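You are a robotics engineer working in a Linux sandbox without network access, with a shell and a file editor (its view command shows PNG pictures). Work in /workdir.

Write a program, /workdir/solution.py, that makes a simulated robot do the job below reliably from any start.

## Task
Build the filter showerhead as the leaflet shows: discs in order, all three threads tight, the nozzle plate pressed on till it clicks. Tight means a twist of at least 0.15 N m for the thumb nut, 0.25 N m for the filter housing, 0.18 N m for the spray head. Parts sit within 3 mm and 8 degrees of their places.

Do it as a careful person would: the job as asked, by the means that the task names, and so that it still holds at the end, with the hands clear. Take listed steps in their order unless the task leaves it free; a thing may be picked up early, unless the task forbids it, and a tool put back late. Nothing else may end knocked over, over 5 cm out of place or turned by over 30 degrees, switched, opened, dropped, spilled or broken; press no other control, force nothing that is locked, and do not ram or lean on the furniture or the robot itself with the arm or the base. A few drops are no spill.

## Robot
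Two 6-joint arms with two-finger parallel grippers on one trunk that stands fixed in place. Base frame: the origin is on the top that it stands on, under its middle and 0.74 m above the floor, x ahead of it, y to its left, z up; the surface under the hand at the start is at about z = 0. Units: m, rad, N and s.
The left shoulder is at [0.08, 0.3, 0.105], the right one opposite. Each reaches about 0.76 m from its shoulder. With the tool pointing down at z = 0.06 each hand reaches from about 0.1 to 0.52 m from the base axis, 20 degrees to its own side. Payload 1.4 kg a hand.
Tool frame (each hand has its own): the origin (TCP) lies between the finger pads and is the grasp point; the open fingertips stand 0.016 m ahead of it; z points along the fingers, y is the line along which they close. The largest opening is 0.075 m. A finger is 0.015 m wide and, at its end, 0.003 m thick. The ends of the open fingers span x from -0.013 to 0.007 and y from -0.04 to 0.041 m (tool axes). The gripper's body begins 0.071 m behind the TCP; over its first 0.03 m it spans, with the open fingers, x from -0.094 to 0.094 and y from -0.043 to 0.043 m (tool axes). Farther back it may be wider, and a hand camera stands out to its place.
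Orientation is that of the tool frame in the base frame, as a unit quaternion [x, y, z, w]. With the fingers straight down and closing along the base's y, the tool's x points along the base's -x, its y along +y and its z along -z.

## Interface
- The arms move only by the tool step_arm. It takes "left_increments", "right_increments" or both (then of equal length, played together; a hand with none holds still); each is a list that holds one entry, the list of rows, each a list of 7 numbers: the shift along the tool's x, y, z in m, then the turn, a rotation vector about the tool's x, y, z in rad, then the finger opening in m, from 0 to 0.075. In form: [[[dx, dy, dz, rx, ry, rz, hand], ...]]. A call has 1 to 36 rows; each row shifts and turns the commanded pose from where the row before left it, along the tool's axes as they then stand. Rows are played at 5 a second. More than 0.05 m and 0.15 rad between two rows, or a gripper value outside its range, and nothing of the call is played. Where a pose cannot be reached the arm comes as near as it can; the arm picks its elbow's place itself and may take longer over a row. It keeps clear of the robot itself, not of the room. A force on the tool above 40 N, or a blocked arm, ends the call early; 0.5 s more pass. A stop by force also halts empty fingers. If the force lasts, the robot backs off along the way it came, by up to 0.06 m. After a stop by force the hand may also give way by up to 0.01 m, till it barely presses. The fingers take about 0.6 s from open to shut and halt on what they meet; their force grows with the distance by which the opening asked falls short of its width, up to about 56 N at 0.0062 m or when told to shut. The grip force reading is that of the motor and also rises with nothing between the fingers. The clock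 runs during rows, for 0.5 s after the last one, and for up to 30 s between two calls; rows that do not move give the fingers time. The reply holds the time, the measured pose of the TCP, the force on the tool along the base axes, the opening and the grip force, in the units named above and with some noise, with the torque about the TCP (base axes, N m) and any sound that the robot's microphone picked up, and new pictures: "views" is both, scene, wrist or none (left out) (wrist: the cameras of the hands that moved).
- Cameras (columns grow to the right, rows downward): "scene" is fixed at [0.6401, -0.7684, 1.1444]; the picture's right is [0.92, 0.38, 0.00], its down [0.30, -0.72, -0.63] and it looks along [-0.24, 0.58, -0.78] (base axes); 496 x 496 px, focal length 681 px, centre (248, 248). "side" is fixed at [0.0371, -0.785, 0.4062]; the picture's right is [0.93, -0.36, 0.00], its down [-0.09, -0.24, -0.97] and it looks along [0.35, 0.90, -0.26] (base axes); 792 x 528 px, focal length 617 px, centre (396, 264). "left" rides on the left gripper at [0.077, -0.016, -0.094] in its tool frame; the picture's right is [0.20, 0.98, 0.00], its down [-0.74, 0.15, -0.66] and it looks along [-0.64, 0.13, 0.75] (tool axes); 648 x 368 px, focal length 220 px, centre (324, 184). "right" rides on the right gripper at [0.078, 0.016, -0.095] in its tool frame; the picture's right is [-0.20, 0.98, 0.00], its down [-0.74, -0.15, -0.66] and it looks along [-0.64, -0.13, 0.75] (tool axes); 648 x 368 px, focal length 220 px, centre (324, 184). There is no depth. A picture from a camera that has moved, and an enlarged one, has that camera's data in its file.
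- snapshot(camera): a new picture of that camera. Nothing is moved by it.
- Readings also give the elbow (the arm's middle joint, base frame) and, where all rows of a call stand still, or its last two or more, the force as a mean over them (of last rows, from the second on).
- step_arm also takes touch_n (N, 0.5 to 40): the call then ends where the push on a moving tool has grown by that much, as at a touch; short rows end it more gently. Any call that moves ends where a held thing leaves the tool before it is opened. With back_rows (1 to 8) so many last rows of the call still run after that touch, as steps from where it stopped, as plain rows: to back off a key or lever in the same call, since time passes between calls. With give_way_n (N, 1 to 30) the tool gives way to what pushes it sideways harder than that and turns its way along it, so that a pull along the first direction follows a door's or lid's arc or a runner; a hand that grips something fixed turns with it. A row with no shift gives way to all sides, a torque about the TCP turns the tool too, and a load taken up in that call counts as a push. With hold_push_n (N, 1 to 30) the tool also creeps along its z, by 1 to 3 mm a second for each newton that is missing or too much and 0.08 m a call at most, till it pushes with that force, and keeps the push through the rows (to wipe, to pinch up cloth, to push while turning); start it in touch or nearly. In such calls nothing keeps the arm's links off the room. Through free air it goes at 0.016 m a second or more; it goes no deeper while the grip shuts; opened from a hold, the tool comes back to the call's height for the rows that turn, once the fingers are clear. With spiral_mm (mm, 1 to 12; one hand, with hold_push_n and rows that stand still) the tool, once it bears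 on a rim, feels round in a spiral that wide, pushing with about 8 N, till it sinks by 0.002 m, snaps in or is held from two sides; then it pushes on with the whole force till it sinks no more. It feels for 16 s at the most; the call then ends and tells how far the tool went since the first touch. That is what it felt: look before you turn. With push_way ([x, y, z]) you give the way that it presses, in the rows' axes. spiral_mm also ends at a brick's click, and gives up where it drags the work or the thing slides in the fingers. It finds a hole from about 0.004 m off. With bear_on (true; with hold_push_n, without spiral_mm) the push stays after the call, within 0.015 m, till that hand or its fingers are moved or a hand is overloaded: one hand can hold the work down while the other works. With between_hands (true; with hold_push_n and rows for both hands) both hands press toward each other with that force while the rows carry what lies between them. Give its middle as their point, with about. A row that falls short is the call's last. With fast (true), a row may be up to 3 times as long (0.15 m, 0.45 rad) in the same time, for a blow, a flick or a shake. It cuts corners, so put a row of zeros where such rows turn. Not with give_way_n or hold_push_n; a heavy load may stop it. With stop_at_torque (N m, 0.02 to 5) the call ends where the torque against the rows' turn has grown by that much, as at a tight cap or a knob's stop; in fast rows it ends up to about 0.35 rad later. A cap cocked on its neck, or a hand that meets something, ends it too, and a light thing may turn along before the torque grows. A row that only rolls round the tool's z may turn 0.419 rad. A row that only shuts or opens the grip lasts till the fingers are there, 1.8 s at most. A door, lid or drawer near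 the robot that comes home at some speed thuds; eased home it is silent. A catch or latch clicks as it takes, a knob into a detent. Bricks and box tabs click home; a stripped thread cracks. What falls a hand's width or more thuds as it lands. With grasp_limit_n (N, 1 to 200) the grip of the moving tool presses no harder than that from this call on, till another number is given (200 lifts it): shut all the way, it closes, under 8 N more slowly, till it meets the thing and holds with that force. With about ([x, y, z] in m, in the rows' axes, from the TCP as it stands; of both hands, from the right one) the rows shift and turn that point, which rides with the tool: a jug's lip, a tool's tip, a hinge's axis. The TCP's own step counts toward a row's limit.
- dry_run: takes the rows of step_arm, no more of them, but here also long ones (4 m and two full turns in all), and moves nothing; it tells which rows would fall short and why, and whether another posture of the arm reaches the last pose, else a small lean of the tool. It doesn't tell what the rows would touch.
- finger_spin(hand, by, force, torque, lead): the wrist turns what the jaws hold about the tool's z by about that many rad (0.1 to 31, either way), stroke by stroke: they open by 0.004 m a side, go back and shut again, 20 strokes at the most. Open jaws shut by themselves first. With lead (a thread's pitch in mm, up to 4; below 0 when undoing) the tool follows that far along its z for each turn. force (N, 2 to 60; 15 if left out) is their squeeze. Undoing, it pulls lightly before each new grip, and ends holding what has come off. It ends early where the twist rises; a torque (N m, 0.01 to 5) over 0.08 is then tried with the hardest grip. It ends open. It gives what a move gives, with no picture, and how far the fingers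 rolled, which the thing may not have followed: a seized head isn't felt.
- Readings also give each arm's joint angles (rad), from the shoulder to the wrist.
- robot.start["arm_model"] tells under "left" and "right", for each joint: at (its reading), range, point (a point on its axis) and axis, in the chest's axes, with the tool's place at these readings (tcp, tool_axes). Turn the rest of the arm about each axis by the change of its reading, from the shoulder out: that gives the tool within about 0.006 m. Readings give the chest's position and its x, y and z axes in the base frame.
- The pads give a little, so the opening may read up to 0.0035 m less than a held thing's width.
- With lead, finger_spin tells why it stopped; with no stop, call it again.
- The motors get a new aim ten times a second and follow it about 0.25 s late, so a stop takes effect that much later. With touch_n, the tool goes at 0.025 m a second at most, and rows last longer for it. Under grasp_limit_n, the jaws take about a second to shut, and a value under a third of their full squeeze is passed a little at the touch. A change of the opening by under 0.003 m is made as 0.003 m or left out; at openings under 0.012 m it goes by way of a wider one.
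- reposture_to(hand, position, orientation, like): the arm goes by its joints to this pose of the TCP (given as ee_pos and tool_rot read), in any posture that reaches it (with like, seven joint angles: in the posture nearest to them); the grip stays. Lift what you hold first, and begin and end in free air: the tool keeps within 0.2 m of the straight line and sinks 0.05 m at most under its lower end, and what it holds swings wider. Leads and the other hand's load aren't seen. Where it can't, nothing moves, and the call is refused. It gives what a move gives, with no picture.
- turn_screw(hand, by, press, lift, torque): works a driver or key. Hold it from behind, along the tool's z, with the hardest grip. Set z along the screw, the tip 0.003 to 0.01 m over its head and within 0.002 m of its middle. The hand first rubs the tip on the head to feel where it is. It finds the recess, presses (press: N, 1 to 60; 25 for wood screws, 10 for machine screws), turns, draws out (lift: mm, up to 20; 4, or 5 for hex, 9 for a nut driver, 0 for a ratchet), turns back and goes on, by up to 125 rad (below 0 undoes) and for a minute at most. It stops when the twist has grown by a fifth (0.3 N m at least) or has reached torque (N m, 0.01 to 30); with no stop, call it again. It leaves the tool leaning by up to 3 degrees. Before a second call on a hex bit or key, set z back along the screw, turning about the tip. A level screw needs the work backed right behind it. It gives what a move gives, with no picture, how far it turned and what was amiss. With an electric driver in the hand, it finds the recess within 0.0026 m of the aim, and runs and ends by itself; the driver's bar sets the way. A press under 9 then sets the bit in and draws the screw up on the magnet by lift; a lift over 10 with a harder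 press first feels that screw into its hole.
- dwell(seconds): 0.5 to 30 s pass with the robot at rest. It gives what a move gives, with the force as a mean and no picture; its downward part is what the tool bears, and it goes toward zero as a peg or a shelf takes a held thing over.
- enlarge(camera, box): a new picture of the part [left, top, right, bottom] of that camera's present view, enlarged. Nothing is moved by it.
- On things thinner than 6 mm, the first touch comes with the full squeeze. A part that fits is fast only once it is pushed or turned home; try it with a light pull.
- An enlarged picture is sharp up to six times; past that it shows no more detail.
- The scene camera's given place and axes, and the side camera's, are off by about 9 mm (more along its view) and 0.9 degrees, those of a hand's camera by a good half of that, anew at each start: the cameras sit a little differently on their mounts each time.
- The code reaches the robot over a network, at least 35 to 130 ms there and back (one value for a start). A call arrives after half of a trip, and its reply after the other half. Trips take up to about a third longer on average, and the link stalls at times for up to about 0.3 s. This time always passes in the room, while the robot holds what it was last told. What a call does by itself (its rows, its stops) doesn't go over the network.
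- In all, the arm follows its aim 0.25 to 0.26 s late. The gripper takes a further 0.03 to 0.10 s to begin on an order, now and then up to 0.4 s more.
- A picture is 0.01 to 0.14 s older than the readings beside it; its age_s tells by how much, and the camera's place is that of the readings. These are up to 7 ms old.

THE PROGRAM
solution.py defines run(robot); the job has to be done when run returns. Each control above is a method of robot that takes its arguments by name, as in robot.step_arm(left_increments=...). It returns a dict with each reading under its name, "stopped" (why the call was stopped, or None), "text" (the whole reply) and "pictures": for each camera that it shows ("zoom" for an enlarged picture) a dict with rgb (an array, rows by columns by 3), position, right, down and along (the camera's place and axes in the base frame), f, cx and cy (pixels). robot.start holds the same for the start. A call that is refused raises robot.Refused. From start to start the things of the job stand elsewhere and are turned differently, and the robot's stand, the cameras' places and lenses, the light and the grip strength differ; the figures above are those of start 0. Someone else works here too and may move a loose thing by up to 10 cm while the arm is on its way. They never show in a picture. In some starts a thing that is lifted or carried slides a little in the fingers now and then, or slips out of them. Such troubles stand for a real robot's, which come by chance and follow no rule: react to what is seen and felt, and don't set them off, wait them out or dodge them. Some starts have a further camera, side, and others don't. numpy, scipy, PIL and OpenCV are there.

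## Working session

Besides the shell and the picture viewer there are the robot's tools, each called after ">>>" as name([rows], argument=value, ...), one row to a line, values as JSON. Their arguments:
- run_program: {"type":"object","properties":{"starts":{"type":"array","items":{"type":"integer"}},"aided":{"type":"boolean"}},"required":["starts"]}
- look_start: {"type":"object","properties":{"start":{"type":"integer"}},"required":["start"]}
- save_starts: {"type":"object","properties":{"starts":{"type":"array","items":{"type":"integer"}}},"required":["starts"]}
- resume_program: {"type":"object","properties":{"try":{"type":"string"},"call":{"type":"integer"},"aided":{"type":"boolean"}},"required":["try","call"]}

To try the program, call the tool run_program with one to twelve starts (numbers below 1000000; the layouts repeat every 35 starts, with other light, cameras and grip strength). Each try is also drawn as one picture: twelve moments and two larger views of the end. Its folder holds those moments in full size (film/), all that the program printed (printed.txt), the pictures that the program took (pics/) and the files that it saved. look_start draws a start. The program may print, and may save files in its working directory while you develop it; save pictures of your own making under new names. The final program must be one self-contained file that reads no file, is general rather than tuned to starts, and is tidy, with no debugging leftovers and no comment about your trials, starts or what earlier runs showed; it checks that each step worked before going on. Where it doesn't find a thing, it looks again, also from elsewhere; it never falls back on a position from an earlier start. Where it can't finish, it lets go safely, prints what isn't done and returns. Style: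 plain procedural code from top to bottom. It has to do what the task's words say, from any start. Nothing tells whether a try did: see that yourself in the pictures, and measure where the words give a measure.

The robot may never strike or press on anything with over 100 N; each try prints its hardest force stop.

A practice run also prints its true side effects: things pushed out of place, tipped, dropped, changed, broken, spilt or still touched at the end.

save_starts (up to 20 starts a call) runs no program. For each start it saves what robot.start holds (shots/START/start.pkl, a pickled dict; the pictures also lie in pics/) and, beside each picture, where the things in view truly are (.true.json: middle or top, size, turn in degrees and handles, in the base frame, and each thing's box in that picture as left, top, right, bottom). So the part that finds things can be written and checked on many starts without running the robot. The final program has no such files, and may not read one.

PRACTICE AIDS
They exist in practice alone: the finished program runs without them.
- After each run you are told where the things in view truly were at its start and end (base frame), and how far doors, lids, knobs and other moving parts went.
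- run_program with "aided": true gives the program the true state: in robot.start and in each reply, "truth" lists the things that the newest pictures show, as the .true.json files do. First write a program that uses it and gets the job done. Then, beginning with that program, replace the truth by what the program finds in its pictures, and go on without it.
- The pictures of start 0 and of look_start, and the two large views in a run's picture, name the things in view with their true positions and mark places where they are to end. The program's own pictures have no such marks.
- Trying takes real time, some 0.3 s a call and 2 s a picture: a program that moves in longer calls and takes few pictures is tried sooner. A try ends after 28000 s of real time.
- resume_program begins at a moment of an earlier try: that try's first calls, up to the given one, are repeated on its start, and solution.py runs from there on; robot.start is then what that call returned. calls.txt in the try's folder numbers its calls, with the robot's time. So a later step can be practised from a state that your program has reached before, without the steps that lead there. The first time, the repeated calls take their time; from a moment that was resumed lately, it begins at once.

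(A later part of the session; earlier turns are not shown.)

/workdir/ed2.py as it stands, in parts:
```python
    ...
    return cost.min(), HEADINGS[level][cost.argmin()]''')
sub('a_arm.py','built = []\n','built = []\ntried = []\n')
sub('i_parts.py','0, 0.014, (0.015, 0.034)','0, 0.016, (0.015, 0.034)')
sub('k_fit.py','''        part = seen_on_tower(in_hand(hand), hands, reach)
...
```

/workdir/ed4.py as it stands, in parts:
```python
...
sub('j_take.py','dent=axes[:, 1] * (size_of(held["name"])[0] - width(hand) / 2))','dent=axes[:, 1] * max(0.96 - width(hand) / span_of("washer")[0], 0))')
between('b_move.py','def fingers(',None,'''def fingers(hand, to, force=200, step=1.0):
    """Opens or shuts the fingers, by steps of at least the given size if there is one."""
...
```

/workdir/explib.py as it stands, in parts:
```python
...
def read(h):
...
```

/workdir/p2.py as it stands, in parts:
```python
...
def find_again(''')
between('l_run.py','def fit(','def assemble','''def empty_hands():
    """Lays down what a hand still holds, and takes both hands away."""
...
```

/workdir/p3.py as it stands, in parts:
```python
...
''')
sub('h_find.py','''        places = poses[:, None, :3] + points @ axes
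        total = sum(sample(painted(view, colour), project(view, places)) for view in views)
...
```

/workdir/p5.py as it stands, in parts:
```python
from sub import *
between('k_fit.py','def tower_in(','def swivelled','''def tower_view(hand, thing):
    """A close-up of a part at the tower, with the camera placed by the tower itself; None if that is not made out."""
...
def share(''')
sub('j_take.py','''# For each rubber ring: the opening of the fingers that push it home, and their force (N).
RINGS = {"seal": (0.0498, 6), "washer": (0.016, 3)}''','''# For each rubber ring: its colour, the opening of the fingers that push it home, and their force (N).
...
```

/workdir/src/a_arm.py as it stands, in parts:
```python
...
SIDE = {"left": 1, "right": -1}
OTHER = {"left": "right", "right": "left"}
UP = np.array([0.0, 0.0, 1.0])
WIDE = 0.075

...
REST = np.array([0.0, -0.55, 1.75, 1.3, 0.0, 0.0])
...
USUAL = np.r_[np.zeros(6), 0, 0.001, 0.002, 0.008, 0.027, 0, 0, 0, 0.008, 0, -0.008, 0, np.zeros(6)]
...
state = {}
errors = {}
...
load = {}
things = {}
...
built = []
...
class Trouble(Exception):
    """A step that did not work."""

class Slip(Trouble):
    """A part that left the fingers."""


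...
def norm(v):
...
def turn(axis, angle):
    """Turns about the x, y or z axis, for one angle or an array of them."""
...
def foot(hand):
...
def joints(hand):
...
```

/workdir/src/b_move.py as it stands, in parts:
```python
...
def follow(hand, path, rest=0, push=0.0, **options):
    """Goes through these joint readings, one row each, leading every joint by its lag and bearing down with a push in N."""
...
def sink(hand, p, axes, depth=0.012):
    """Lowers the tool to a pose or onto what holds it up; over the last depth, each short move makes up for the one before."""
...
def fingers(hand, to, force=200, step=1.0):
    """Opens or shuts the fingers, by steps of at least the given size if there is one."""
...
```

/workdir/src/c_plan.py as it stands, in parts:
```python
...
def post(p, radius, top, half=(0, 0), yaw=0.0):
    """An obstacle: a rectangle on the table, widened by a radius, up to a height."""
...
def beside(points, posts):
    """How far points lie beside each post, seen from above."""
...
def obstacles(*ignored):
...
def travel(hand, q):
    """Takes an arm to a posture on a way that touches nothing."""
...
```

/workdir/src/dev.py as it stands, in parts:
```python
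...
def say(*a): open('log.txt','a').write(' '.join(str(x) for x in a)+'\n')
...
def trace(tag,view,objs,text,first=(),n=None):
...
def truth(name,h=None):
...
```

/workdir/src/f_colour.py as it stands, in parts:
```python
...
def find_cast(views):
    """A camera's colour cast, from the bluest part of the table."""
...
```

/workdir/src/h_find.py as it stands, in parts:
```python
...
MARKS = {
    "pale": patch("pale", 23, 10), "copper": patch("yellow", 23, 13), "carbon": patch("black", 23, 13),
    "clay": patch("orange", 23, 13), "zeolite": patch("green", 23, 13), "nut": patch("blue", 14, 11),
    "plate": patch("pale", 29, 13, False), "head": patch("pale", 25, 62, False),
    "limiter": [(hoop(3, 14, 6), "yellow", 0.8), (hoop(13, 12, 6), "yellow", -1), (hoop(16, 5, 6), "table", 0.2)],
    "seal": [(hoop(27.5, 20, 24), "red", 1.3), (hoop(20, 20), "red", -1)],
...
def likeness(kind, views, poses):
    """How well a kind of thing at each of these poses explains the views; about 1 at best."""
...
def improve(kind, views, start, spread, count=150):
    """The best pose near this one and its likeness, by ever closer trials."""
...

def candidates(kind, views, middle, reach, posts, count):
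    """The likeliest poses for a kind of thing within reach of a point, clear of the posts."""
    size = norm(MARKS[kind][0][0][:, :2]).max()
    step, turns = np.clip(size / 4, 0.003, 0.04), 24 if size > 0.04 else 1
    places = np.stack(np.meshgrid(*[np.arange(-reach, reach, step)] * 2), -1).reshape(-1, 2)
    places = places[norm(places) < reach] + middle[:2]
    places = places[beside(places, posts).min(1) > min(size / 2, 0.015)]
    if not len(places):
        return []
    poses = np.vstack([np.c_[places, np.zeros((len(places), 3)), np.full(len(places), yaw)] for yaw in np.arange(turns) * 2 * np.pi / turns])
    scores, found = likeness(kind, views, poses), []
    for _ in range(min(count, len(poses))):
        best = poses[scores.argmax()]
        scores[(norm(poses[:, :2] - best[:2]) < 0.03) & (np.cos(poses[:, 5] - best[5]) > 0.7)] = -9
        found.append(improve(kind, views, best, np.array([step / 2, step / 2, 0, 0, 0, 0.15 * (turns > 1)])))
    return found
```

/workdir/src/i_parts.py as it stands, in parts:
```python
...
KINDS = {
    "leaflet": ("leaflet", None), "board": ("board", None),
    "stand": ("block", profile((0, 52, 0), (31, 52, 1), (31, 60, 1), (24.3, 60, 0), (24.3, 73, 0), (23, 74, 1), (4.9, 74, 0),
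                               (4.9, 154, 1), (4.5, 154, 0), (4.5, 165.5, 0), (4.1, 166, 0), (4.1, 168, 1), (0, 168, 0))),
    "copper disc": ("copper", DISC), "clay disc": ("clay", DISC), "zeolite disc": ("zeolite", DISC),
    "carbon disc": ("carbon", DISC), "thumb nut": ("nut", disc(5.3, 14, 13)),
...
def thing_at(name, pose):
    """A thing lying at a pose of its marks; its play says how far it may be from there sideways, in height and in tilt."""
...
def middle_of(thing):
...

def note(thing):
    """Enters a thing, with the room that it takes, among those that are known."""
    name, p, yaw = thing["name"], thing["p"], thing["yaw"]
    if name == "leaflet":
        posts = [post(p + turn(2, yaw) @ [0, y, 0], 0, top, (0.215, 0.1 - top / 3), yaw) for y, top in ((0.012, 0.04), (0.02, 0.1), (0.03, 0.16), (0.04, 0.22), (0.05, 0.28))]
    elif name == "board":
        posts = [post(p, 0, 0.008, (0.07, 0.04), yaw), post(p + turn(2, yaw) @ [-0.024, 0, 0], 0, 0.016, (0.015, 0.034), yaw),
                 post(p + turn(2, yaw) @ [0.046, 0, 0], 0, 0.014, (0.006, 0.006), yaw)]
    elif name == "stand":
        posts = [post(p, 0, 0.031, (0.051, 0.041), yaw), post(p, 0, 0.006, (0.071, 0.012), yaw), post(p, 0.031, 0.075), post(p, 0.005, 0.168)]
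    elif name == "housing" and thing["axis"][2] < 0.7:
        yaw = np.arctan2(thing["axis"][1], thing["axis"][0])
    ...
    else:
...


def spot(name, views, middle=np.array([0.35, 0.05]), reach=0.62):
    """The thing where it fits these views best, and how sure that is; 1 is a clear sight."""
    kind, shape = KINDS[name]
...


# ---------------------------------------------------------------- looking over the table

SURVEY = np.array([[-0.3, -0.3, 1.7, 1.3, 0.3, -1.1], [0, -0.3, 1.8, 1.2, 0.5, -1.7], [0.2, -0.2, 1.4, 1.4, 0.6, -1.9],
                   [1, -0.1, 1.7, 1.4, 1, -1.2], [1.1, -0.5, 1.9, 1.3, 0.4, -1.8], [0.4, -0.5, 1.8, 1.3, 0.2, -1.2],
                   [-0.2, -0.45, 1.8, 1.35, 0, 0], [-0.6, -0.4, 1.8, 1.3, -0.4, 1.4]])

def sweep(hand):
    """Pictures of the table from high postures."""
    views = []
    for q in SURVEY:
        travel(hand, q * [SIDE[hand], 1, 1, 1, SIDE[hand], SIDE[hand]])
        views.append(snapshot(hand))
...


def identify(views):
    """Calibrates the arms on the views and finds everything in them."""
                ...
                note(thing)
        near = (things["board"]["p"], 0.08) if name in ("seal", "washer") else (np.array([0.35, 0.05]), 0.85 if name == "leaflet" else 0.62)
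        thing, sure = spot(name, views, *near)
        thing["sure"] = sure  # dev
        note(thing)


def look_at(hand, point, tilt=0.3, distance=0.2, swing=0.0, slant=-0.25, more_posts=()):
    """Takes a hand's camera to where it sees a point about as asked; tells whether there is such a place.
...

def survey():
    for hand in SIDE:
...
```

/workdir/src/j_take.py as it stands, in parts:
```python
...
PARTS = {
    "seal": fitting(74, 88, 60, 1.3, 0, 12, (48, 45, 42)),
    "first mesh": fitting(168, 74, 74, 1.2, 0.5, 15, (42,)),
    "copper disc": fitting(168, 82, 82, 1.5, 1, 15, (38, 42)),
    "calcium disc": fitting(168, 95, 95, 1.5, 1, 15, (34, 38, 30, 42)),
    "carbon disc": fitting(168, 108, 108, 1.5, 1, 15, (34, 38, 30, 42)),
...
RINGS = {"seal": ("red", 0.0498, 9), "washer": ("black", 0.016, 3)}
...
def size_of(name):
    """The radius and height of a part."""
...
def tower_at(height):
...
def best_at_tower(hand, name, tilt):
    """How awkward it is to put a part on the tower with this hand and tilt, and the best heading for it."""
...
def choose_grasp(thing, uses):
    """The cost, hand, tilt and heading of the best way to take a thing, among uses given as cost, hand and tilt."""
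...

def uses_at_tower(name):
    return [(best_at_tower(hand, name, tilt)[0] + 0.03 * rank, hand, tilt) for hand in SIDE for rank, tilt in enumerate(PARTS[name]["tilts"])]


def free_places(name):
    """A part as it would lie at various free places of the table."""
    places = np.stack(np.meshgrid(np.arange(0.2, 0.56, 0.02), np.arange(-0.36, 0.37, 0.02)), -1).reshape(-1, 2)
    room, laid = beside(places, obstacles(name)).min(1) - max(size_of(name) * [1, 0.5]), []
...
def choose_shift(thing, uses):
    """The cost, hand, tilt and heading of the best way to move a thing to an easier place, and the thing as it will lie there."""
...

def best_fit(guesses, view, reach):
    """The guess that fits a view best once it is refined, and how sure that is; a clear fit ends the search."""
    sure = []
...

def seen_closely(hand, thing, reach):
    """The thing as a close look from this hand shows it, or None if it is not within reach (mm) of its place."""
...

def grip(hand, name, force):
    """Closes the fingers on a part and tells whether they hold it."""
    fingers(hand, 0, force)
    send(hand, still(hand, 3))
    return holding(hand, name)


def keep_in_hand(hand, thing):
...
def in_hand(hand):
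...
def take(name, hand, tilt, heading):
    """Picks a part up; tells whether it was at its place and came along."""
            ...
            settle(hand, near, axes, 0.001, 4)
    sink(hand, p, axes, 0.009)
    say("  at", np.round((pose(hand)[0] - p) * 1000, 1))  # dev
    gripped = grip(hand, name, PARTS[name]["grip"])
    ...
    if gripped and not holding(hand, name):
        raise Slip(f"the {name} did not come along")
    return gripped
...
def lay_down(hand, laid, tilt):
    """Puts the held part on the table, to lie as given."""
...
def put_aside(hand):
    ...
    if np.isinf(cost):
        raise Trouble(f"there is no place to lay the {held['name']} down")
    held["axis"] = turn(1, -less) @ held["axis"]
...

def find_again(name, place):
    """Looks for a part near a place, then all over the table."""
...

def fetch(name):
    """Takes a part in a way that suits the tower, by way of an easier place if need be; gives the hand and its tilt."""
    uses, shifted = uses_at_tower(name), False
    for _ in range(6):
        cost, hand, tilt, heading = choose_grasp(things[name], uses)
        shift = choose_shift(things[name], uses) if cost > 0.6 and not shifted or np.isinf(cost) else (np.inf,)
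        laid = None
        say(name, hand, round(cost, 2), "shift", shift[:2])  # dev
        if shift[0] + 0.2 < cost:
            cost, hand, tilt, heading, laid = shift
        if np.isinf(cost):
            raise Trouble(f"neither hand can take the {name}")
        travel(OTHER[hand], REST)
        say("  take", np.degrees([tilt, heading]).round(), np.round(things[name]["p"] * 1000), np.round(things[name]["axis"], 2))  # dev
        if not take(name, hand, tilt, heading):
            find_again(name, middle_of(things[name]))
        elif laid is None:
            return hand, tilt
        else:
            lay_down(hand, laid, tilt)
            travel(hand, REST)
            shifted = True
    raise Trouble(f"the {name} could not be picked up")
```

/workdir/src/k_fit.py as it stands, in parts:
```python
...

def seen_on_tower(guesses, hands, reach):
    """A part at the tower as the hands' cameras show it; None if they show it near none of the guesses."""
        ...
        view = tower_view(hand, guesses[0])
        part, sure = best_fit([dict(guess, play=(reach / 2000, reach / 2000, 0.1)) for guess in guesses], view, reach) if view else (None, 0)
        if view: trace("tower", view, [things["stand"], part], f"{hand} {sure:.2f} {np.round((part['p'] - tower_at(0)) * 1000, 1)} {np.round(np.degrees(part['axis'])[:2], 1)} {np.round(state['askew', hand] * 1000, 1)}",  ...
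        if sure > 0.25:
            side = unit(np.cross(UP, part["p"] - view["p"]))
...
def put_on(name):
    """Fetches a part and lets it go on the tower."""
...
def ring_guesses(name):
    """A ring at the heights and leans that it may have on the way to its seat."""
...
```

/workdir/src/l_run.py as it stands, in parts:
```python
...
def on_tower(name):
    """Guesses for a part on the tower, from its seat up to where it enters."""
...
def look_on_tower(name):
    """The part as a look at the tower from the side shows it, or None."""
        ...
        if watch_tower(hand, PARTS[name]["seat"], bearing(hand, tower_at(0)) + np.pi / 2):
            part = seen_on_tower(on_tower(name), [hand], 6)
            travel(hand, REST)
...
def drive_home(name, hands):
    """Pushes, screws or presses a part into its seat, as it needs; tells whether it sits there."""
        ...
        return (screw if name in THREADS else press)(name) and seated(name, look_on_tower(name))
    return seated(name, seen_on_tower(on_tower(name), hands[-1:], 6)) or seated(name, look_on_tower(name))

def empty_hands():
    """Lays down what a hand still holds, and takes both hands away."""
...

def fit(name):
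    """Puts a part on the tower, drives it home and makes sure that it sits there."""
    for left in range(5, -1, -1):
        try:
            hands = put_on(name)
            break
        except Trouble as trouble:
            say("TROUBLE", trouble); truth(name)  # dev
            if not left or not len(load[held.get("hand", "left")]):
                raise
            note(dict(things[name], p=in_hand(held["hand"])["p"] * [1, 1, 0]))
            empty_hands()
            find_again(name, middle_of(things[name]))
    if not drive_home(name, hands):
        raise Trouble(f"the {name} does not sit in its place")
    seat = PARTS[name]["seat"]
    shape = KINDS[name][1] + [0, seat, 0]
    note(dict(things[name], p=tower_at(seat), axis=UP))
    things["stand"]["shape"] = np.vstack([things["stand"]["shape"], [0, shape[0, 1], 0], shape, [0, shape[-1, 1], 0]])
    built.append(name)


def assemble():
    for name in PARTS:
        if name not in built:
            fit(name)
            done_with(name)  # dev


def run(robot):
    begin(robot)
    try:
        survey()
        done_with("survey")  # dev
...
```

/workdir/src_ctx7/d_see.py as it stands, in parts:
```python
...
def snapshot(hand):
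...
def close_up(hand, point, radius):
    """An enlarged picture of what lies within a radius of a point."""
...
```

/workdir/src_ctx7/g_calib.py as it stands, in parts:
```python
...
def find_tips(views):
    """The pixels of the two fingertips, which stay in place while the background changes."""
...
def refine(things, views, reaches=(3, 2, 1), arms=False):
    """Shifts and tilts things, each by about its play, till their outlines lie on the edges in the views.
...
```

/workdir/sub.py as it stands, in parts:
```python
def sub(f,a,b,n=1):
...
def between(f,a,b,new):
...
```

```bash
cd /workdir; grep "checkpoint" runs/054_start4/log.txt | cut -c1-100; cat off.py | head -60; cat e52.py
```

```text
== checkpoint survey call 56 t 131.4 cpu 74 MB 445 wall 65325
== checkpoint seal call 165 t 294.1 cpu 76 MB 445 wall 65428
== checkpoint first mesh call 206 t 351.9 cpu 77 MB 445 wall 65473
== checkpoint copper disc call 247 t 412.5 cpu 78 MB 445 wall 65521
== checkpoint calcium disc call 294 t 479.4 cpu 80 MB 445 wall 65573
== checkpoint carbon disc call 373 t 589.1 cpu 83 MB 445 wall 65644
== checkpoint clay disc call 446 t 691.8 cpu 86 MB 445 wall 65713
== checkpoint zeolite disc call 518 t 791.9 cpu 89 MB 445 wall 65793
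== checkpoint second mesh call 612 t 910.1 cpu 93 MB 445 wall 65905
== checkpoint thumb nut call 1072 t 1658.5 cpu 99 MB 445 wall 67099
== checkpoint housing call 1243 t 1977.8 cpu 103 MB 445 wall 67403
== checkpoint flow limiter call 1283 t 2024.9 cpu 104 MB 445 wall 67443
== checkpoint washer call 1383 t 2148.2 cpu 106 MB 445 wall 67541
== checkpoint spray head call 1544 t 2446.2 cpu 109 MB 445 wall 67937
== checkpoint nozzle plate call 1608 t 2532.9 cpu 111 MB 445 wall 68017
import pickle,sys,numpy as np,glob
exec(''.join(open(f).read() for f in sorted(glob.glob('/workdir/src/[a-z]_*.py'))+['/workdir/src/dev.py']))
from tools import montage
class Rb: pass
def fake(start):
    r=Rb(); r.start=pickle.load(open(f'/workdir/shots/{start}/start.pkl','rb')); begin(r)
def fix(v):
    o=v.get('other',REST); v['other']=o if isinstance(o,tuple) else (o,WIDE); return v
def views(run,tag="*"): return [fix(dict(pickle.load(open(f,"rb")),name=f.split("/")[-1][:-4])) for f in sorted(glob.glob(f"/workdir/runs/{run}{chr(42) if len(run)==3 else str()}/views/*_{tag}.pkl"))]
def flip(im): return np.ascontiguousarray(im[::-1,::-1])
def draw(v,X,col=(255,0,0),im=None,k=1):
    if im is None: im=cv2.resize(v['rgb'],None,fx=k,fy=k,interpolation=cv2.INTER_CUBIC)
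    for u in (project(v,X)+0.5)*k-0.5:
        if abs(u).max()<5000: cv2.circle(im,tuple(np.round(u*16).astype(int)),8,col,-1,cv2.LINE_AA,4)
    return im
def gridpic(v,o,ax,r,z0,z1,s=0.0001,every=0.005):
    ax=np.array(ax,float); u=unit(np.cross(ax,v['p']-o))
    a,z=np.meshgrid(np.arange(-r,r,s),np.arange(z1,z0,-s)); m=project(v,o+a[...,None]*u+z[...,None]*ax).astype(np.float32)
    im=cv2.remap(v['rgb'],m,None,2)
    for k in range(int(np.ceil(z0/every)),int(z1/every)+1):
        i=min(im.shape[0]-1,int(round((z1-k*every)/s))); im[i,::5]=(255,0,0); cv2.putText(im,str(round(k*every*1000)),(0,i),0,0.4,(255,255,0))
    for k in range(-int(r/every),int(r/every)+1): im[::5,min(im.shape[1]-1,int(round((r+k*every)/s)))]=(255,0,0)
    return im
def bundle(V,shapefn,d0,p0,ax0=UP,sp=(0.01,0.01,1e-5),sa=1e-5,sd=0.002,reaches=(12,8,5,3,2,1.5,1.5),group=None,sv=(0.001,0.003)):
    """dims d (mm), pose, per-view perturbation"""
    d0=np.array(d0,float); n=len(d0); group=group or list(range(len(V))); G=max(group)+1
    sig=np.r_[np.ones(n)*sd*1000,sp,[sa]*3,np.tile([sv[0]]*3+[sv[1]]*3,G)]; x=np.zeros(len(sig))
    def un(x):
        y=x*sig; W=[dict(v,p=v['p']+y[n+6+6*g:n+9+6*g],R=rot(y[n+9+6*g:n+12+6*g])@v['R']) for v,g in zip(V,group)]
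        return d0+y[:n],np.array(p0)+y[n:n+3],rot(y[n+3:n+6]),W
    def sh(d): return np.array(shapefn(*d),float)*[0.001,0.001,1]
    for v in V: soft(v)
    for w in reaches:
        d,p,A,W=un(x); S=sh(d); M=[]
        for v in W:
            ax=A@ax0; P,nr=contour(v,S,p,ax); E,wt=edges(v,project(v,p+P),nr,w)
            z=P@ax; rad_=P-z[:,None]*ax; r=norm(rad_); rz=np.c_[r,z]
            a,b=S[:-1,:2],S[1:,:2]; t=np.clip(((rz[:,None]-a)*(b-a)).sum(-1)/(((b-a)**2).sum(-1)+1e-14),0,1); k=norm(a+t[...,None]*(b-a)-rz[:,None]).argmin(1)
            M.append((unit(rad_)@A,k,t[np.arange(len(k)),k],nr,E,wt))
        def f(x):
            d,p,A,W=un(x); S=sh(d); out=[]
            for v,(u,k,t,nr,E,wt) in zip(W,M):
                rz=S[k,:2]+t[:,None]*(S[k+1,:2]-S[k,:2]); X=p+(u*rz[:,:1]+rz[:,1:]*ax0)@A.T
                out.append(((project(v,X)-E)*nr).sum(1)*wt)
            return np.r_[np.concatenate(out),0.3*np.repeat(x,10)]
        r=least_squares(f,x,loss='cauchy',f_scale=max(0.6,w/4),max_nfev=15); x=r.x
    d,p,A,W=un(x); print('dims',np.round(d,2),'p',np.round(p*1000,1),'ax',np.round(A@ax0,3),'res',np.median(abs(r.fun)).round(2))
    return d,p,A@ax0,W,[flip(draw(v,p+contour(v,sh(d),p,A@ax0)[0])) for v in W]
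def top(v,c,z,r=0.07,s=0.0004):
    x,y=np.meshgrid(np.arange(-r,r,s),np.arange(r,-r,-s)); m=project(v,np.stack([x+c[0],y+c[1],0*x+z],-1)).astype(np.float32); im=cv2.remap(v['rgb'],m,None,2)
    k=int(0.01/s+.5); im[::k,::3]=255; im[::3,::k]=255
    return im
STARTS=[0,3,6,8,12,13,16,20,24,29,30,33]
WORLD=pickle.load(open('/workdir/W.pkl','rb'))
def survey_views(s,tag='wide'):
    fake(s); V=views(f'020_start{s}',tag)
    for v in V: v.setdefault('other',REST); placed(v)
    if tag=='wide':
        for h in SIDE: find_cast([v for v in V if v['hand']==h])
    return V
def run(robot):
    path=resume(robot,{'054_start7/ck_survey.pkl':194.9,'054_start3/ck_survey.pkl':191.1,'052_start3/ck_survey.pkl':402.5})
    name='seal'; note(dict(things[name],p=tower_at(0.07),axis=UP))
    print(comb(name))
    show('pushed','STOP','nudged','combed',*[f'ring {k} check' for k in range(12)])
```

```bash
cd /workdir; sed -n 84,104p runs/054_start2/log.txt | cut -c1-170; echo ...; sed -n 222,240p runs/054_start2/log.txt | cut -c1-170; echo; sed -n 236,243p runs/052_start1/log.txt | cut -c1-170; echo; sed -n 279,306p runs/054_start7/log.txt | cut -c1-170; grep -n "stroke" runs/054_start4/log.txt | head -40 | cut -c1-60 | tr '\n' ';'
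```

```text
== checkpoint carbon disc call 393 t 614.1 cpu 85 MB 455 wall 65666
clay disc None inf shift (np.float64(0.012939202710070225), 'left')
  take [ 20. -54.] [228.  81.   0.] [0. 0. 1.]
  look 397 clay disc 0.84 [0.8 1.2 0.2] [0. 0. 1.]
  look 399 clay disc 0.88 [ 0.3  0.4 -0.1] [0. 0. 1.]
  at [-0.5  0.6  0.2]
  grip n406 F [0.1 0.2 0.5] w 0.0428 g 11.0
STOP 408 stopped in row 1 (left hand): the held thing left the tool; the commanded pose is now the measured one
TROUBLE the clay disc slipped out of the fingers
  TRUE clay disc [233  78   7] tilt 0 yaw -125.0 size [0.046, 0.046, 0.013]
  near 1.17 [0.2365 0.0749 0.0006]
  again 418 clay disc
  again 418 clay disc
clay disc right 0.01 shift (inf,)
  take [34. 66.] [237.  75.   1.] [0. 0. 1.]
  look 421 clay disc 0.80 [-1.8  0.3 -1. ] [0. 0. 1.]
  look 424 clay disc 0.85 [ 1.1 -0.1  0.6] [0. 0. 1.]
  at [-0.4 -1.8  0.1]
  grip n431 F [-0.4 -0.5  0.2] w 0.044 g 13.8
  tower 437 right 0.52 0.63 [ 0.1 -0.2 -0. ] [  1.    0.8 174.7] [0.2 0.6]
  tower 438 left 0.58 0.69 [-1.9  1.3 -0.2] [  2.4  -0.5 174.6] [0.5 0.2]
...
== checkpoint housing call 1018 t 1712.2 cpu 102 MB 455 wall 66658
flow limiter right 0.02 shift (inf,)
  take [42. 66.] [ 460. -183.    0.] [0. 0. 1.]
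  look 1021 flow limiter 0.85 [-0.6 -0.2  0.5] [0. 0. 1.]
  look 1024 flow limiter 0.78 [0.3 0.  0.9] [0. 0. 1.]
  at [-1.6 -0.3 -2.2]
  grip n1030 F [-1.1  0.   0.7] w 0.012 g 11.5
STOP 1031 stopped in row 7 (right hand): the held thing left the tool; the commanded pose is now the measured one
TROUBLE the flow limiter slipped out of the fingers
  TRUE flow limiter [ 434 -153    7] tilt 90 yaw 43.0 size [0.013, 0.013, 0.02]
  near 0.61 [ 0.4391 -0.1578 -0.0001]
  again 1041 flow limiter
  again 1041 flow limiter
  far 0.56 [ 0.4357 -0.1558  0.0005]
== checkpoint stopped call 1075 t 1811.6 cpu 106 MB 502 wall 66704

  take [42. 66.] [ 231. -279.   16.] [-0.   -0.02  1.  ]
  look 1084 washer 0.76 [0.3 0.9 0.5] [-0.01 -0.02  1.  ]
  look 1086 washer 0.79 [-0.  -1.1  1. ] [ 0.   -0.01  1.  ]
  at [-0.9  0.3  0.5]
  grip n1094 F [-0.5  0.2  3.5] w 0.0148 g 5.7
STOP 1095 stopped in row 6 (right hand): the held thing left the tool; the commanded pose is now the measured one
SLIP washer [ 231. -278.   84.]
  TRUE washer [ 243 -275   17] tilt 40 yaw -136.0 size [0.021, 0.02, 0.005]

washer None inf shift (np.float64(0.07850980137418612), 'right')
  take [ 40. -54.] [ 299. -229.   17.] [ 0.01 -0.02  1.  ]
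  look 1392 washer 0.70 [ 1.9 -3.1  0.3] [-0.01  0.02  1.  ]
  look 1394 washer 0.79 [-0.7  1.7  0.5] [-0.01  0.01  1.  ]
  at [ 0.4 -0.2  0.3]
  grip n1402 F [-0.6  0.7  3.9] w 0.0158 g 4.8
STOP 1403 stopped in row 5 (right hand): the held thing left the tool; the commanded pose is now the measured one
TROUBLE the washer slipped out of the fingers
  TRUE washer [ 248 -313    3] tilt 0 yaw 153.0 size [0.021, 0.02, 0.005]
  near 0.85 [ 0.2565 -0.3151  0.003 ]
  again 1413 washer
  again 1413 washer
washer right 0.16 shift (inf,)
  take [42. 96.] [ 257. -315.    3.] [-0.06  0.42  0.91]
  look 1416 washer 0.37 [ 1.  -6.8  4. ] [-0.06  0.42  0.91]
  look 1419 washer 0.38 [ 1.2 -0.  -3.1] [-0.04  0.44  0.9 ]
  at [-0.1  0.2  0.2]
  grip n1427 F [-0.9  0.4 -0.8] w 0.0135 g 2.5
STOP 1429 stopped in row 14 (right hand): the held thing left the tool; the commanded pose is now the measured one
  TEXT 1429 heard: thud
TROUBLE the washer slipped out of the fingers
  TRUE washer [ 790 -446    3] tilt 91 yaw 0.0 size [0.021, 0.02, 0.005]
  near 0.66 [ 0.338  -0.2391  0.0072]
  again 1439 washer
  again 1439 washer
  far 0.9 [0.1013 0.2924 0.0157]
washer None inf shift (inf, None)
TROUBLE neither hand can take the washer
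163:  stroke -19.0 0.06 164.0 162.5 0.0263;164:  stroke -19.0 0.07 163.5 162.5 0.025;165:  stroke -19.0 0.01 163.0 160.7 0.0268;166:  stroke -19.0 0.02 162.5 161.7 0.0247;167:  stroke -18.0 0.02 162.0 163.2 0.0268;168:  stroke -19.0 0.05 161.5 160.5 0.0247;169:  stroke -19.0 0.07 160.9 161.4 0.0268;170:  stroke -19.0 0.05 160.4 161.0 0.0247;171:  stroke -18.0 0.03 159.9 159.8 0.0265;172:  stroke -19.0 0.06 159.4 158.2 0.025;173:  stroke -18.0 0.07 158.9 159.1 0.0265;174:  stroke -19.0 0.08 158.4 157.7 0.025;175:  stroke -18.0 0.03 157.9 156.2 0.0265;176:  stroke -19.0 0.01 157.4 158.0 0.0247;177:  stroke -18.0 0.05 156.9 155.2 0.0268;178:  stroke -18.0 0.07 156.4 157.1 0.025;179:  stroke -19.0 0.01 155.9 155.3 0.0265;180:  stroke -19.0 -0.01 155.4 153.5 0.0252;181:  stroke -18.0 0.1 155.0 154.9 0.0265;184:  stroke 80.0 0.09 155.0 152.8 0.025;187:  stroke 86.0 -0.07 155.0 154.3 0.0255;190:  stroke 86.0 -0.02 155.0 155.3 0.025;193:  stroke 78.0 0.16 155.0 154.8 0.0247;196:  stroke 85.0 0.05 155.0 154.7 0.026;199:  stroke 83.0 0.14 155.0 155.1 0.0257;202:  stroke 81.0 0.06 155.0 154.2 0.026;205:  stroke 86.0 0.12 155.0 154.6 0.0265;208:  stroke 81.0 0.17 155.0 155.5 0.026;211:  stroke 90.0 0.29 155.0 154.8 0.0268;235:  stroke -112.0 0.02 70.7 70.0 0.0569;236:  stroke -112.0 0.03 70.3 69.7 0.0569;237:  stroke -112.0 0.09 69.8 69.1 0.0567;238:  stroke -112.0 0.03 69.4 69.0 0.0572;239:  stroke -112.0 0.03 68.9 68.8 0.0564;240:  stroke -112.0 0.04 68.5 68.2 0.0572;241:  stroke -112.0 -0.01 68.0 67.7 0.0564;242:  stroke -112.0 0.07 67.6 68.1 0.0575;243:  stroke -112.0 0.07 67.2 67.5 0.0564;244:  stroke -112.0 0.06 66.7 65.8 0.0572;247:  stroke -91.0 0.44 66.3 64.3 0.0567;
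```

```bash
cd /workdir; for d in 052_start0 052_start1 052_start5 054_start4 054_start6; do echo "## $d"; awk '/checkpoint flow limiter/{f=1} /checkpoint washer/{f=0} f' runs/$d/log.txt | grep "take\|grip\|tower\|sunk\|look" | head -12 | cut -c1-120; done
```

```text
## 052_start0
  take [42. 72.] [ 336. -279.   16.] [0.01 0.03 1.  ]
  look 1114 washer 0.74 [0.5 0.3 0.1] [-0.   -0.02  1.  ]
  look 1116 washer 0.79 [ 0.5 -1.1  0.8] [ 0. -0.  1.]
  grip n1125 F [-0.1 -0.9  3.8] w 0.0148 g 6.4
  tower 1130 right 0.47 0.40 [-3.2  0.3  0.2] [ -1.2  -3.9 212.6] [-0.1  2.2]
  tower 1131 left 0.35 0.47 [ 0.1 -0.7  0.1] [  1.    0.2 212.1] [0.4 0.2]
  tower 1133 right 0.47 0.44 [-2.5 -1.6  0.2] [ -1.    2.4 212.9] [-0.8  1.9]
  tower 1134 left 0.38 0.45 [ 0.2 -0.6  0.1] [  0.3   1.1 212.9] [-0.3 -0.2]
  tower 1138 right 0.32 0.49 [-0.9  0.8  0.2] [  0.1  -0.7 213.5] [ 1.6 -1.4]
  tower 1139 left 0.37 0.45 [ 0.  -0.7  0.1] [ -0.3  -0.1 214.9] [ 1.3 -1.4]
  sunk [ -0.1  -0.7 206.5] n1146 F [0.6 1.  1.6] w 0.0141 g 2.1
## 052_start1
  take [42. 66.] [ 231. -279.   16.] [-0.   -0.02  1.  ]
  look 1084 washer 0.76 [0.3 0.9 0.5] [-0.01 -0.02  1.  ]
  look 1086 washer 0.79 [-0.  -1.1  1. ] [ 0.   -0.01  1.  ]
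  grip n1094 F [-0.5  0.2  3.5] w 0.0148 g 5.7
  take [42. 42.] [ 235. -276.   12.] [0.37 0.46 0.81]
  look 1108 washer 0.73 [-1.8  2.   1.1] [0.38 0.52 0.77]
  look 1110 washer 0.76 [ 0.1 -1.2  0.9] [0.38 0.52 0.76]
  grip n1117 F [-0.4  0.5 -0.2] w 0.0199 g 3.5
  tower 1122 right 0.45 0.61 [-2.1 -0.6  0.2] [  2.    0.5 214.7] [ 0.5 -0. ]
  tower 1123 left 0.39 0.51 [-0.5  0.5  0. ] [ -0.   -1.6 215.9] [ 0.2 -0.2]
  sunk [  0.3  -0.4 206.4] n1129 F [-0.1  1.   0.9] w 0.0197 g 3.4
## 052_start5
  take [ 0. 24.] [ 297. -231.   13.] [-0.52 -0.27  0.81]
  look 1201 washer 0.77 [-0.4 -0.6  0.2] [-0.54 -0.26  0.8 ]
  look 1204 washer 0.84 [0.4 0.6 0.1] [-0.53 -0.26  0.81]
  grip n1212 F [1.2 0.3 0.3] w 0.0203 g 6.3
  take [ 42. -48.] [ 300. -340.    0.] [0. 0. 1.]
  look 1232 washer 0.76 [-0.1 -0.3 -0.1] [-0.01  0.01  1.  ]
  look 1235 washer 0.81 [-0.4 -0.4  0.6] [-0.  0.  1.]
  grip n1244 F [ 0.  -0.4  0. ] w 0.0109 g 6.0
  tower 1249 right 0.50 0.54 [-2.5 -1.5  0.2] [  1.8  -0.1 213.5] [ 1.2 -0.2]
  tower 1250 left 0.50 0.40 [-2.   1.8 -0.1] [  1.2  -0.2 213.7] [-0.8 -1.8]
  sunk [ -0.3   0.1 206.3] n1256 F [1.2 1.9 1.3] w 0.0109 g 5.9
## 054_start4
  take [ 42. -66.] [ 356. -283.   17.] [ 0.01 -0.02  1.  ]
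  look 1287 washer 0.73 [-0.3 -2.3 -0.6] [-0.01  0.02  1.  ]
  look 1290 washer 0.77 [0.  1.2 0.7] [-0.  0.  1.]
  grip n1299 F [-0.4  0.3  3.9] w 0.0148 g 6.4
  tower 1306 right 0.50 0.49 [-1.8 -1.6  0.1] [  4.2   0.4 212.4] [-0.3  1. ]
  tower 1307 left 0.42 0.41 [-2.1  1.   0. ] [  0.6  -2.3 213.8] [ 0.8 -0.2]
  sunk [  0.3  -0.1 205.2] n1312 F [0.5 0.7 0.7] w 0.0143 g 2.2
## 054_start6
  take [ 40. -24.] [143. -50.  15.] [ 0.57 -0.34  0.75]
  look 1016 washer 0.66 [-1.4 -0.6 -1.9] [ 0.48 -0.36  0.8 ]
  look 1018 washer 0.72 [ 1.4 -0.1 -0.1] [ 0.47 -0.36  0.81]
  grip n1025 F [-0.2  0.2  0.1] w 0.0195 g 6.1
  take [ 42. -90.] [500.  40.   0.] [0. 0. 1.]
  look 1046 washer 0.77 [ 0.7 -3.6 -1.4] [-0.    0.01  1.  ]
  look 1051 washer 0.80 [ 1.1  2.4 -0.3] [ 0. -0.  1.]
  grip n1062 F [ 0.2 -0.2  1.7] w 0.0121 g 4.9
  tower 1070 left 0.45 0.56 [-2.5  1.1  0.3] [  1.8  -2.6 216.6] [-1.7  2.5]
  tower 1071 right 0.40 0.34 [-3.6 -1.4 -0.1] [ -6.    3.6 217.2] [11.  -5.7]
  tower 1076 left 0.33 0.47 [1.3 2.3 0.1] [-19.8  14.9 251.3] [-6.4  2.9]
  tower 1077 right 0.45 0.19 [-1.3  1.6  0. ] [-18.3  15.7 249.5] [-4.7  2.6]
```

```bash
cd /workdir; python3 - <<'E'
import glob,re,collections
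R=collections.defaultdict(list)
for d in sorted(glob.glob('runs/05[24]_start*')):
    L=open(d+'/log.txt').read().split('\n')
    for i,l in enumerate(L):
        m=re.match(r'== checkpoint (.*) call',l)
        if m and L[i-1].startswith('  tower'):
            x=L[i-1].split(); R[m[1]].append(x[3]+'/'+x[4])
for k,v in R.items(): print(k,' '.join(v))
E
```

```text
first mesh 0.61/0.52 0.57/0.49 0.48/0.50 0.50/0.52 0.40/0.47 0.49/0.49 0.37/0.53 0.61/0.54
copper disc 0.52/0.74 0.52/0.74 0.45/0.76 0.47/0.74 0.47/0.73 0.38/0.59 0.55/0.75
calcium disc 0.47/0.75 0.46/0.79 0.35/0.71 0.44/0.72 0.42/0.79 0.43/0.71 0.52/0.79
carbon disc 0.35/0.73 0.40/0.69 0.44/0.73 0.46/0.70 0.38/0.74 0.40/0.51 0.46/0.75
clay disc 0.39/0.73 0.40/0.74 0.43/0.76 0.45/0.71 0.43/0.76 0.35/0.67 0.37/0.75
zeolite disc 0.37/0.74 0.36/0.76 0.37/0.72 0.40/0.65 0.43/0.75 0.35/0.48 0.37/0.77
second mesh 0.39/0.74 0.43/0.76 0.46/0.76 0.38/0.63 0.39/0.72 0.34/0.57 0.47/0.79
thumb nut 0.54/0.63 0.52/0.55 0.53/0.60 0.40/0.57 0.44/0.59 0.50/0.58 0.58/0.58
housing 0.39/0.56 0.40/0.62 0.48/0.68 0.41/0.62 0.37/0.62 0.35/0.59 0.40/0.70
flow limiter 0.46/0.64 0.44/0.66 0.52/0.56 0.43/0.64 0.53/0.54 0.52/0.61
spray head 0.39/0.52 0.35/0.68 0.42/0.55 0.41/0.41
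nozzle plate 0.38/0.66 0.39/0.78 0.32/0.50 0.41/0.77
```

```bash
cd /workdir; cp -r src src_ctx9; cat > ed.py <<'E'
from sub import *
# candidates at levels
sub('h_find.py','''def candidates(kind, views, middle, reach, posts, count):
    """The likeliest poses for a kind of thing within reach of a point, clear of the posts."""''','''def ground(places):
    """The height of what a thing would lie on at these places."""
    rests = np.array(things["board"]["posts"] + things["stand"]["posts"][:2])
    return ((beside(places, rests) < 0.003) * rests[:, 3]).max(-1)


def candidates(kind, views, middle, reach, posts, drop=None):
    """The likeliest poses for a kind of thing within reach of a point, clear of the posts; a fallen one's marks have dropped."""''')
sub('h_find.py','''    poses = np.vstack([np.c_[places, np.zeros((len(places), 3)), np.full(len(places), yaw)] for yaw in np.arange(turns) * 2 * np.pi / turns])''',
'''    places = np.c_[places, np.zeros(len(places)) if drop is None else ground(places) - drop]
    poses = np.vstack([np.c_[places, np.tile([0, 0, yaw], (len(places), 1))] for yaw in np.arange(turns) * 2 * np.pi / turns])''')
sub('h_find.py','range(min(count, len(poses)))','range(min(12 if kind in ("housing", "block") else 3, len(poses)))')
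between('i_parts.py','def spot(','# ---------------------------------------------------------------- looking over','''def sightings(name, views, middle, reach, posts, drop=None):
    """The thing at the places where it fits these views best, each with how sure that is; 1 is a clear sight."""
    kind, shape = KINDS[name]
    found = []
    for pose, like in candidates(kind, views, middle, reach, posts, drop):
        if kind in ("seal", "washer"):
            pose, like = improve(kind, views, pose, np.array([0.004, 0.004, 0.002, 0.3, 0.3, 0]), 400)
        thing = thing_at(name, pose)
        thing["sure"] = like if shape is None else 0.6 * like + refine([thing], views, (5, 3, 2, 1))[0]
        if kind == "block":
            turns = np.c_[np.tile([*thing["p"], 0, 0], (60, 1)), np.radians(np.arange(0, 180, 3))]
            thing["yaw"] = turns[likeness(kind, views, turns).argmax(), 5]
        found.append(thing)
    return found


def spot(name, views, middle=TABLE, reach=0.62):
    """Notes a thing where it fits these views best."""
    found = sightings(name, views, middle, reach, obstacles(*things) if name in ("seal", "washer") else obstacles(name, "seal", "washer"))
    if not found:
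        raise Trouble(f"the {name} is not seen")
    note(max(found, key=lambda thing: thing["sure"]))


''')
sub('i_parts.py','''        near = (things["board"]["p"], 0.08) if name in ("seal", "washer") else (np.array([0.35, 0.05]), 0.85 if name == "leaflet" else 0.62)
        thing, sure = spot(name, views, *near)
        thing["sure"] = sure  # dev
        note(thing)
''','''        spot(name, views, *(things["board"]["p"], 0.08) if name in ("seal", "washer") else (TABLE, 0.85 if name == "leaflet" else 0.62))
''')
sub('a_arm.py','WIDE = 0.075','TABLE = np.array([0.35, 0.05, 0.0])\nWIDE = 0.075')
sub('i_parts.py','''def sweep(hand):
    """Pictures of the table from high postures."""
    views = []
    for q in SURVEY:
        travel(hand, q * [SIDE[hand], 1, 1, 1, SIDE[hand], SIDE[hand]])''','''def sweep(hand, swing=0.0):
    """Pictures of the table from high postures."""
    views = []
    for q in SURVEY + [swing, 0, 0, 0, 0, 0]:
        travel(hand, q * [SIDE[hand], 1, 1, 1, SIDE[hand], SIDE[hand]])''')
between('i_parts.py','def survey():',None,'''def look_over(swing):
    """Finds everything and learns how the arms stand, from two sweeps and close looks at the stand."""
    views = []
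    for hand in SIDE:
        views += sweep(hand, swing)
        find_cast(views[-len(SURVEY):])
        find_tips(views[-len(SURVEY):])
    state["views"] = list(views)
    identify(views)
    rod = things["stand"]["p"] * [1, 1, 0] + [0, 0, 0.11]
    for hand in SIDE:
        for tilt, distance, swing, slant in ((0.6, 0.19, -0.9, -0.2), (0.85, 0.17, 0, 0), (0.6, 0.19, 0.9, -0.2)):
            if look_at(hand, rod, tilt, distance, swing, slant):
                views += [close_up(hand, rod, 0.075), snapshot(hand)]
        travel(hand, REST)
    firm = [things[name] for name in KINDS if name not in ("leaflet", "board", "housing", "seal", "washer")]
    for thing in firm:
        thing.update(p=thing["p"] * [1, 1, 0], play=(0.01, 0, 0))
    sure = refine(firm, views, (14, 7, 3, 2, 1), arms=True)
    say("firm", sure.round(2))  # dev
    if min(sure[0], np.median(sure)) < 0.2:
        raise Trouble("the stand and the parts are not made out")
    for thing in firm:
        note(thing)
    for name in ("board", "housing", "seal", "washer"):
        spot(name, views, middle_of(things[name]), 0.025)


def survey():
    """Looks over the table, from other postures again if need be."""
    for hand in SIDE:
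        follow(hand, np.linspace(joints(hand), REST, 9)[1:])
    for swing in (0, 0.15):
        try:
            return look_over(swing)
        except Trouble as trouble:
            print(f"Looking again: {trouble}.")
            things.clear()
            errors.update(left=USUAL.copy(), right=USUAL.copy())
    return look_over(-0.1)
''')
# best_fit over views
between('j_take.py','def best_fit(','def seen_closely(','''def best_fit(guesses, views, reach, clear=0.55):
    """The guess that fits the views best once it is refined, and how sure that is; a clear fit ends the search."""
    sure = []
    while len(sure) < len(guesses) and max(sure, default=0) < clear:
        sure.append(min(refine([guesses[len(sure)]], [view], (reach, 3, 1.5, 0.7))[0] for view in views) - 0.02 * bool(sure))
    return guesses[np.argmax(sure)], max(sure)


''')
sub('j_take.py','best_fit(guesses, view, reach)\n    trace','best_fit(guesses, [view], reach)\n    trace')
sub('k_fit.py','for guess in guesses], view, reach) if view','for guess in guesses], [view], reach) if view')
sub('k_fit.py','def seen_on_tower(guesses, hands, reach):','def seen_on_tower(guesses, hands, reach, least=0.25):')
sub('k_fit.py','        if sure > 0.25:','        if sure > least:')
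between('j_take.py','def find_again(','def fetch(','''def resting_ways(thing):
    """The ways in which a part may have come to rest where it is sighted."""
    name, shape = thing["name"], thing["shape"]
    if name == "housing":
        return [thing]
    leans = {"spray head": (1.27,), "flow limiter": (1.57,)}.get(name, (0.35, 0.75, 1.5))
    place, ways = middle_of(thing), []
    for axis in [UP] + [turn(2, yaw) @ turn(1, lean) @ UP for lean in leans for yaw in np.radians(np.arange(0, 360, 15 + 10 * len(leans)))]:
        height = ground(place) - (shape[:, 1] * axis[2] - shape[:, 0] * norm(axis[:2])).min()
        ways.append(dict(thing, p=np.r_[(place - axis * size_of(name)[1] / 2)[:2], height], axis=axis, play=(0.005, 0.002, 0.15 * bool(ways))))
    return ways


def looks_at(place, distance, radius):
    """Pictures of a place from two sides, as far as the arms get there."""
    views = []
    for hand in sorted(SIDE, key=lambda hand: norm(place - foot(hand))):
        for swing in (-0.7, 0.7):
            if len(views) < 2 and look_at(hand, place, 0.2, distance, swing, more_posts=[post(place, 0.04, 0.065)]):
                views.append(close_up(hand, place, radius))
        travel(hand, REST)
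    return views


def find_again(name, place):
    """Looks for a part near a place, then all over the table, and makes sure of it from close by; tells whether it is found."""
    marks, (radius, height) = MARKS[KINDS[name][0]][0][0][0, 2], size_of(name)
    drops = {marks - min(level, height) for level in (marks, radius)}
    for swing in (None, 0, 0.15):
        if swing is None:
            views, around = looks_at(place * [1, 1, 0], 0.3, 1), (place, 0.18)
        else:
            views, around = sweep("left", swing) + sweep("right", swing), (TABLE, 0.62)
            state["views"] = views
        found = [thing for drop in drops if views for thing in sightings(name, views, *around, obstacles(name, "board", "stand", *RINGS), drop)]
        for sighted in sorted(found, key=lambda thing: -thing["sure"])[:3]:
            say("  sighted", swing, round(sighted["sure"], 2), np.round(middle_of(sighted) * 1000))  # dev
            ways = resting_ways(sighted)
            close = looks_at(middle_of(ways[0]), 0.16, max(radius, height / 2) + 0.02) if sighted["sure"] > 0.35 else []
            thing, sure = best_fit(ways, close, 10, 0.65) if close else (None, 0)
            for k, view in enumerate(close): trace("again", view, [thing], f"{name} {sure:.2f}", n=k)  # dev
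            if close: say("  found", round(sure, 2), np.round(middle_of(thing) * 1000), thing["axis"].round(2))  # dev
            if sure > 0.42:
                note(thing)
                return True
    return False


''')
between('j_take.py','def fetch(',None,'''def fetch(name):
    """Takes a part in a way that suits the tower, by way of an easier place if need be; gives the hand and its tilt."""
    shifted = False
    for _ in range(6):
        uses = uses_at_tower(name)
        cost, hand, tilt, heading = choose_grasp(things[name], uses)
        shift = choose_shift(things[name], uses) if cost > 0.6 and not shifted or np.isinf(cost) else (np.inf,)
        laid = None
        say(name, hand, round(cost, 2), "shift", shift[:2])  # dev
        if shift[0] + 0.2 < cost:
            cost, hand, tilt, heading, laid = shift
        if np.isinf(cost):
            raise Trouble(f"neither hand can take the {name}")
        travel(OTHER[hand], REST)
        say("  take", np.degrees([tilt, heading]).round(), np.round(things[name]["p"] * 1000), np.round(things[name]["axis"], 2))  # dev
        if not take(name, hand, tilt, heading):
            if not find_again(name, middle_of(things[name])):
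                raise Missing(f"the {name} is nowhere to be seen")
        elif laid is None:
            return hand, tilt
        else:
            lay_down(hand, laid, tilt)
            travel(hand, REST)
            shifted = True
    raise Trouble(f"the {name} could not be picked up")
''')
between('j_take.py','def uses_at_tower(','def free_places(','''def uses_at_tower(name):
    """The cost, hand and tilt of each way to hold a part at the tower; one that has toppled is taken more from its side."""
    tilts = np.r_[PARTS[name]["tilts"], np.radians([66, 74, 82, 90] if things[name]["axis"][2] < 0.7 and name != "housing" else [])]
    return [(best_at_tower(hand, name, tilt)[0] + 0.03 * rank, hand, tilt) for hand in SIDE for rank, tilt in enumerate(tilts)]


''')
sub('a_arm.py','''class Slip(Trouble):
    """A part that left the fingers."""''','''class Missing(Trouble):
    """A part that was looked for everywhere in vain."""''')
for f in ('b_move.py','j_take.py','k_fit.py'): sub(f,'raise Slip(','raise Trouble(')
# washer grip
sub('j_take.py','''def grip(hand, name, force):
    """Closes the fingers on a part and tells whether they hold it."""
    fingers(hand, 0, force)
''','''def grip(hand, name, force):
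    """Closes the fingers on a part and tells whether they hold it. The limp washer is only dented, unless its post is in it."""
    if name == "washer" and things[name]["axis"][2] > 0.96:
        fingers(hand, 0.0178, step=0.0031)
    else:
        fingers(hand, 0, force)
''')
sub('j_take.py','''    sink(hand, p, axes, 0.009)
    say("  at"''','''    note(thing)
    sink(hand, p, axes, 0.009)
    say("  at"''')
# the job
sub('l_run.py','part = seen_on_tower(on_tower(name), [hand], 6)','part = seen_on_tower(ring_guesses(name), [hand], 4, 0.3) if name in RINGS else seen_on_tower(on_tower(name), [hand], 6, 0.36)')
sub('l_run.py','hands[-1:], 6))','hands[-1:], 6, 0.36))')
between('l_run.py','def fit(name):','def assemble():','''def fit(name):
    """Puts a part on the tower and drives it home; after a mishap, it finds out where the part is and goes on from there."""
    placed = False
    for _ in range(6):
        try:
            if drive_home(name, [] if placed else put_on(name)):
                return
            print(f"The {name} does not sit in its place yet.")
        except Missing:
            raise
        except Trouble as trouble:
            print(f"A mishap: {trouble}.")
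            say("TROUBLE", trouble)  # dev
        truth(name)  # dev
        for hand in SIDE:
            if len(load[hand]):
                note(dict(things[name], p=in_hand(hand)["p"] * [1, 1, 0]))
        empty_hands()
        placed = norm((things[name]["p"] - tower_at(0))[:2]) < 0.05 and look_on_tower(name) is not None
        if not placed and not find_again(name, things[name]["p"]):
            raise Missing(f"the {name} is nowhere to be seen")
    raise Trouble(f"the {name} could not be fitted")


def add_to_tower(name):
    seat = PARTS[name]["seat"]
    shape = KINDS[name][1] + [0, seat, 0]
    note(dict(things[name], p=tower_at(seat), axis=UP))
    things["stand"]["shape"] = np.vstack([things["stand"]["shape"], [0, shape[0, 1], 0], shape, [0, shape[-1, 1], 0]])
    built.append(name)


''')
sub('l_run.py','''            fit(name)
''','''            fit(name)
            add_to_tower(name)
''')
E
python3 ed.py && sh mk.sh && python3 -c "import solution" && grep -n "spot(\|candidates(\|best_fit(" *.py | grep -v "^solution\|^ed" | cut -c1-100 | head; cat feas.py | head -50
```

```text
e51.py:7:    g,s=best_fit(G,v,4)
p5.py:19:        part, sure = best_fit([dict(guess, play=(reach / 2000, reach / 2000, 0.1)) for gues
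x1.py:20:        t,sure=spot(name,V,old,0.13); print(' refound',sure,t['p']); note(t)
from off import *
import time
def layout(s,seed=0):
    fake(0); things.clear(); tried.clear(); rs=np.random.RandomState(seed*100+s); T=list(WORLD[s])
    for h in SIDE:
        errors[h]=USUAL+(seed>0)*SPREAD*0.7*rs.randn(24); errors[h][FOOT.start+2]*=0.3
        q=REST; sg=SIDE[h]; state['reply']=dict(state['reply']); state['reply'][h+'_joint angles']=[-sg*q[0],q[1],0,q[2],q[3],np.pi/2,0]; state['reply'][h+'_ee_pos']=forward(h,q)[0]
    sl=next(t for t in T if t['name']=='housing seal'); yaw=rad(sl['yaw']); A=turn(2,yaw+np.pi/2); c=np.array(sl['centre'])*[1,1,0]
    at=lambda n,p,y: thing_at(n,np.r_[p[0],p[1],0,0,0,y])
    note(at('stand',c+A@[0.07,0.164,0],yaw)); note(at('board',c+A@[0,-0.025,0],yaw))
    L=[t for t in T if t['name']=='leaflet']
    note(at('leaflet',L[0]['centre']+A@[-0.012,-0.01,0],rad(L[0]['yaw']+4)) if L else at('leaflet',c+A@[0.35,0.41,0],yaw+0.14))
    for n in PARTS:
        t=next((t for t in T if t['name'].startswith(TN.get(n,n))),None)
        if t is None: continue
        T.remove(t); th=at(n,t['centre'],rad(t['yaw']))
        if n=='washer' and t['tilt']>10:
            d=unit((np.array(t['centre'])-things['board']['p']-turn(2,yaw)@[0.046,0,0])*[1,1,0]); th['axis']=UP*np.cos(rad(t['tilt']))+d*np.sin(rad(t['tilt'])); th['p']=np.array(t['centre'])-0.0025*th['axis']
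        note(th)
import off
off.share=lambda v,c,p: np.ones(p.shape[:-1])
def plan(n):
    uses=uses_at_tower(n); cost,hand,tilt,hd=choose_grasp(things[n],uses)
    if cost<=0.6: return ''
    state['views']=[]; sh=choose_shift(things[n],uses)
    return f" {n[:5]}:{cost:.1f}/{sh[0]:.1f}"+(f"t{np.degrees(sh[2]):.0f}" if np.isfinite(sh[0]) else '')+('!!!' if np.isinf(min(cost,sh[0])) else '')
if __name__=='__main__':
  seed=int(sys.argv[1])
  for s in map(int,sys.argv[2:]):
    layout(s,seed); out=''; t0=time.time()
    for n in PARTS:
        if n not in things: out+=f' ({n[:5]})'; continue
        out+=plan(n)
        if n in THREADS:
            try: w=widest_stroke(n); out+=f' [{n[:4]} {np.degrees(w[3]-w[4]):.0f}]' if w[3]-w[4]<1.3 else ''
            except Trouble: out+=f' [{n} !!!]'
        note(dict(things[n],p=tower_at(PARTS[n]['seat']),axis=UP))
    print(s,np.round(tower_at(0)[:2],2),out,round(time.time()-t0),flush=True)
```

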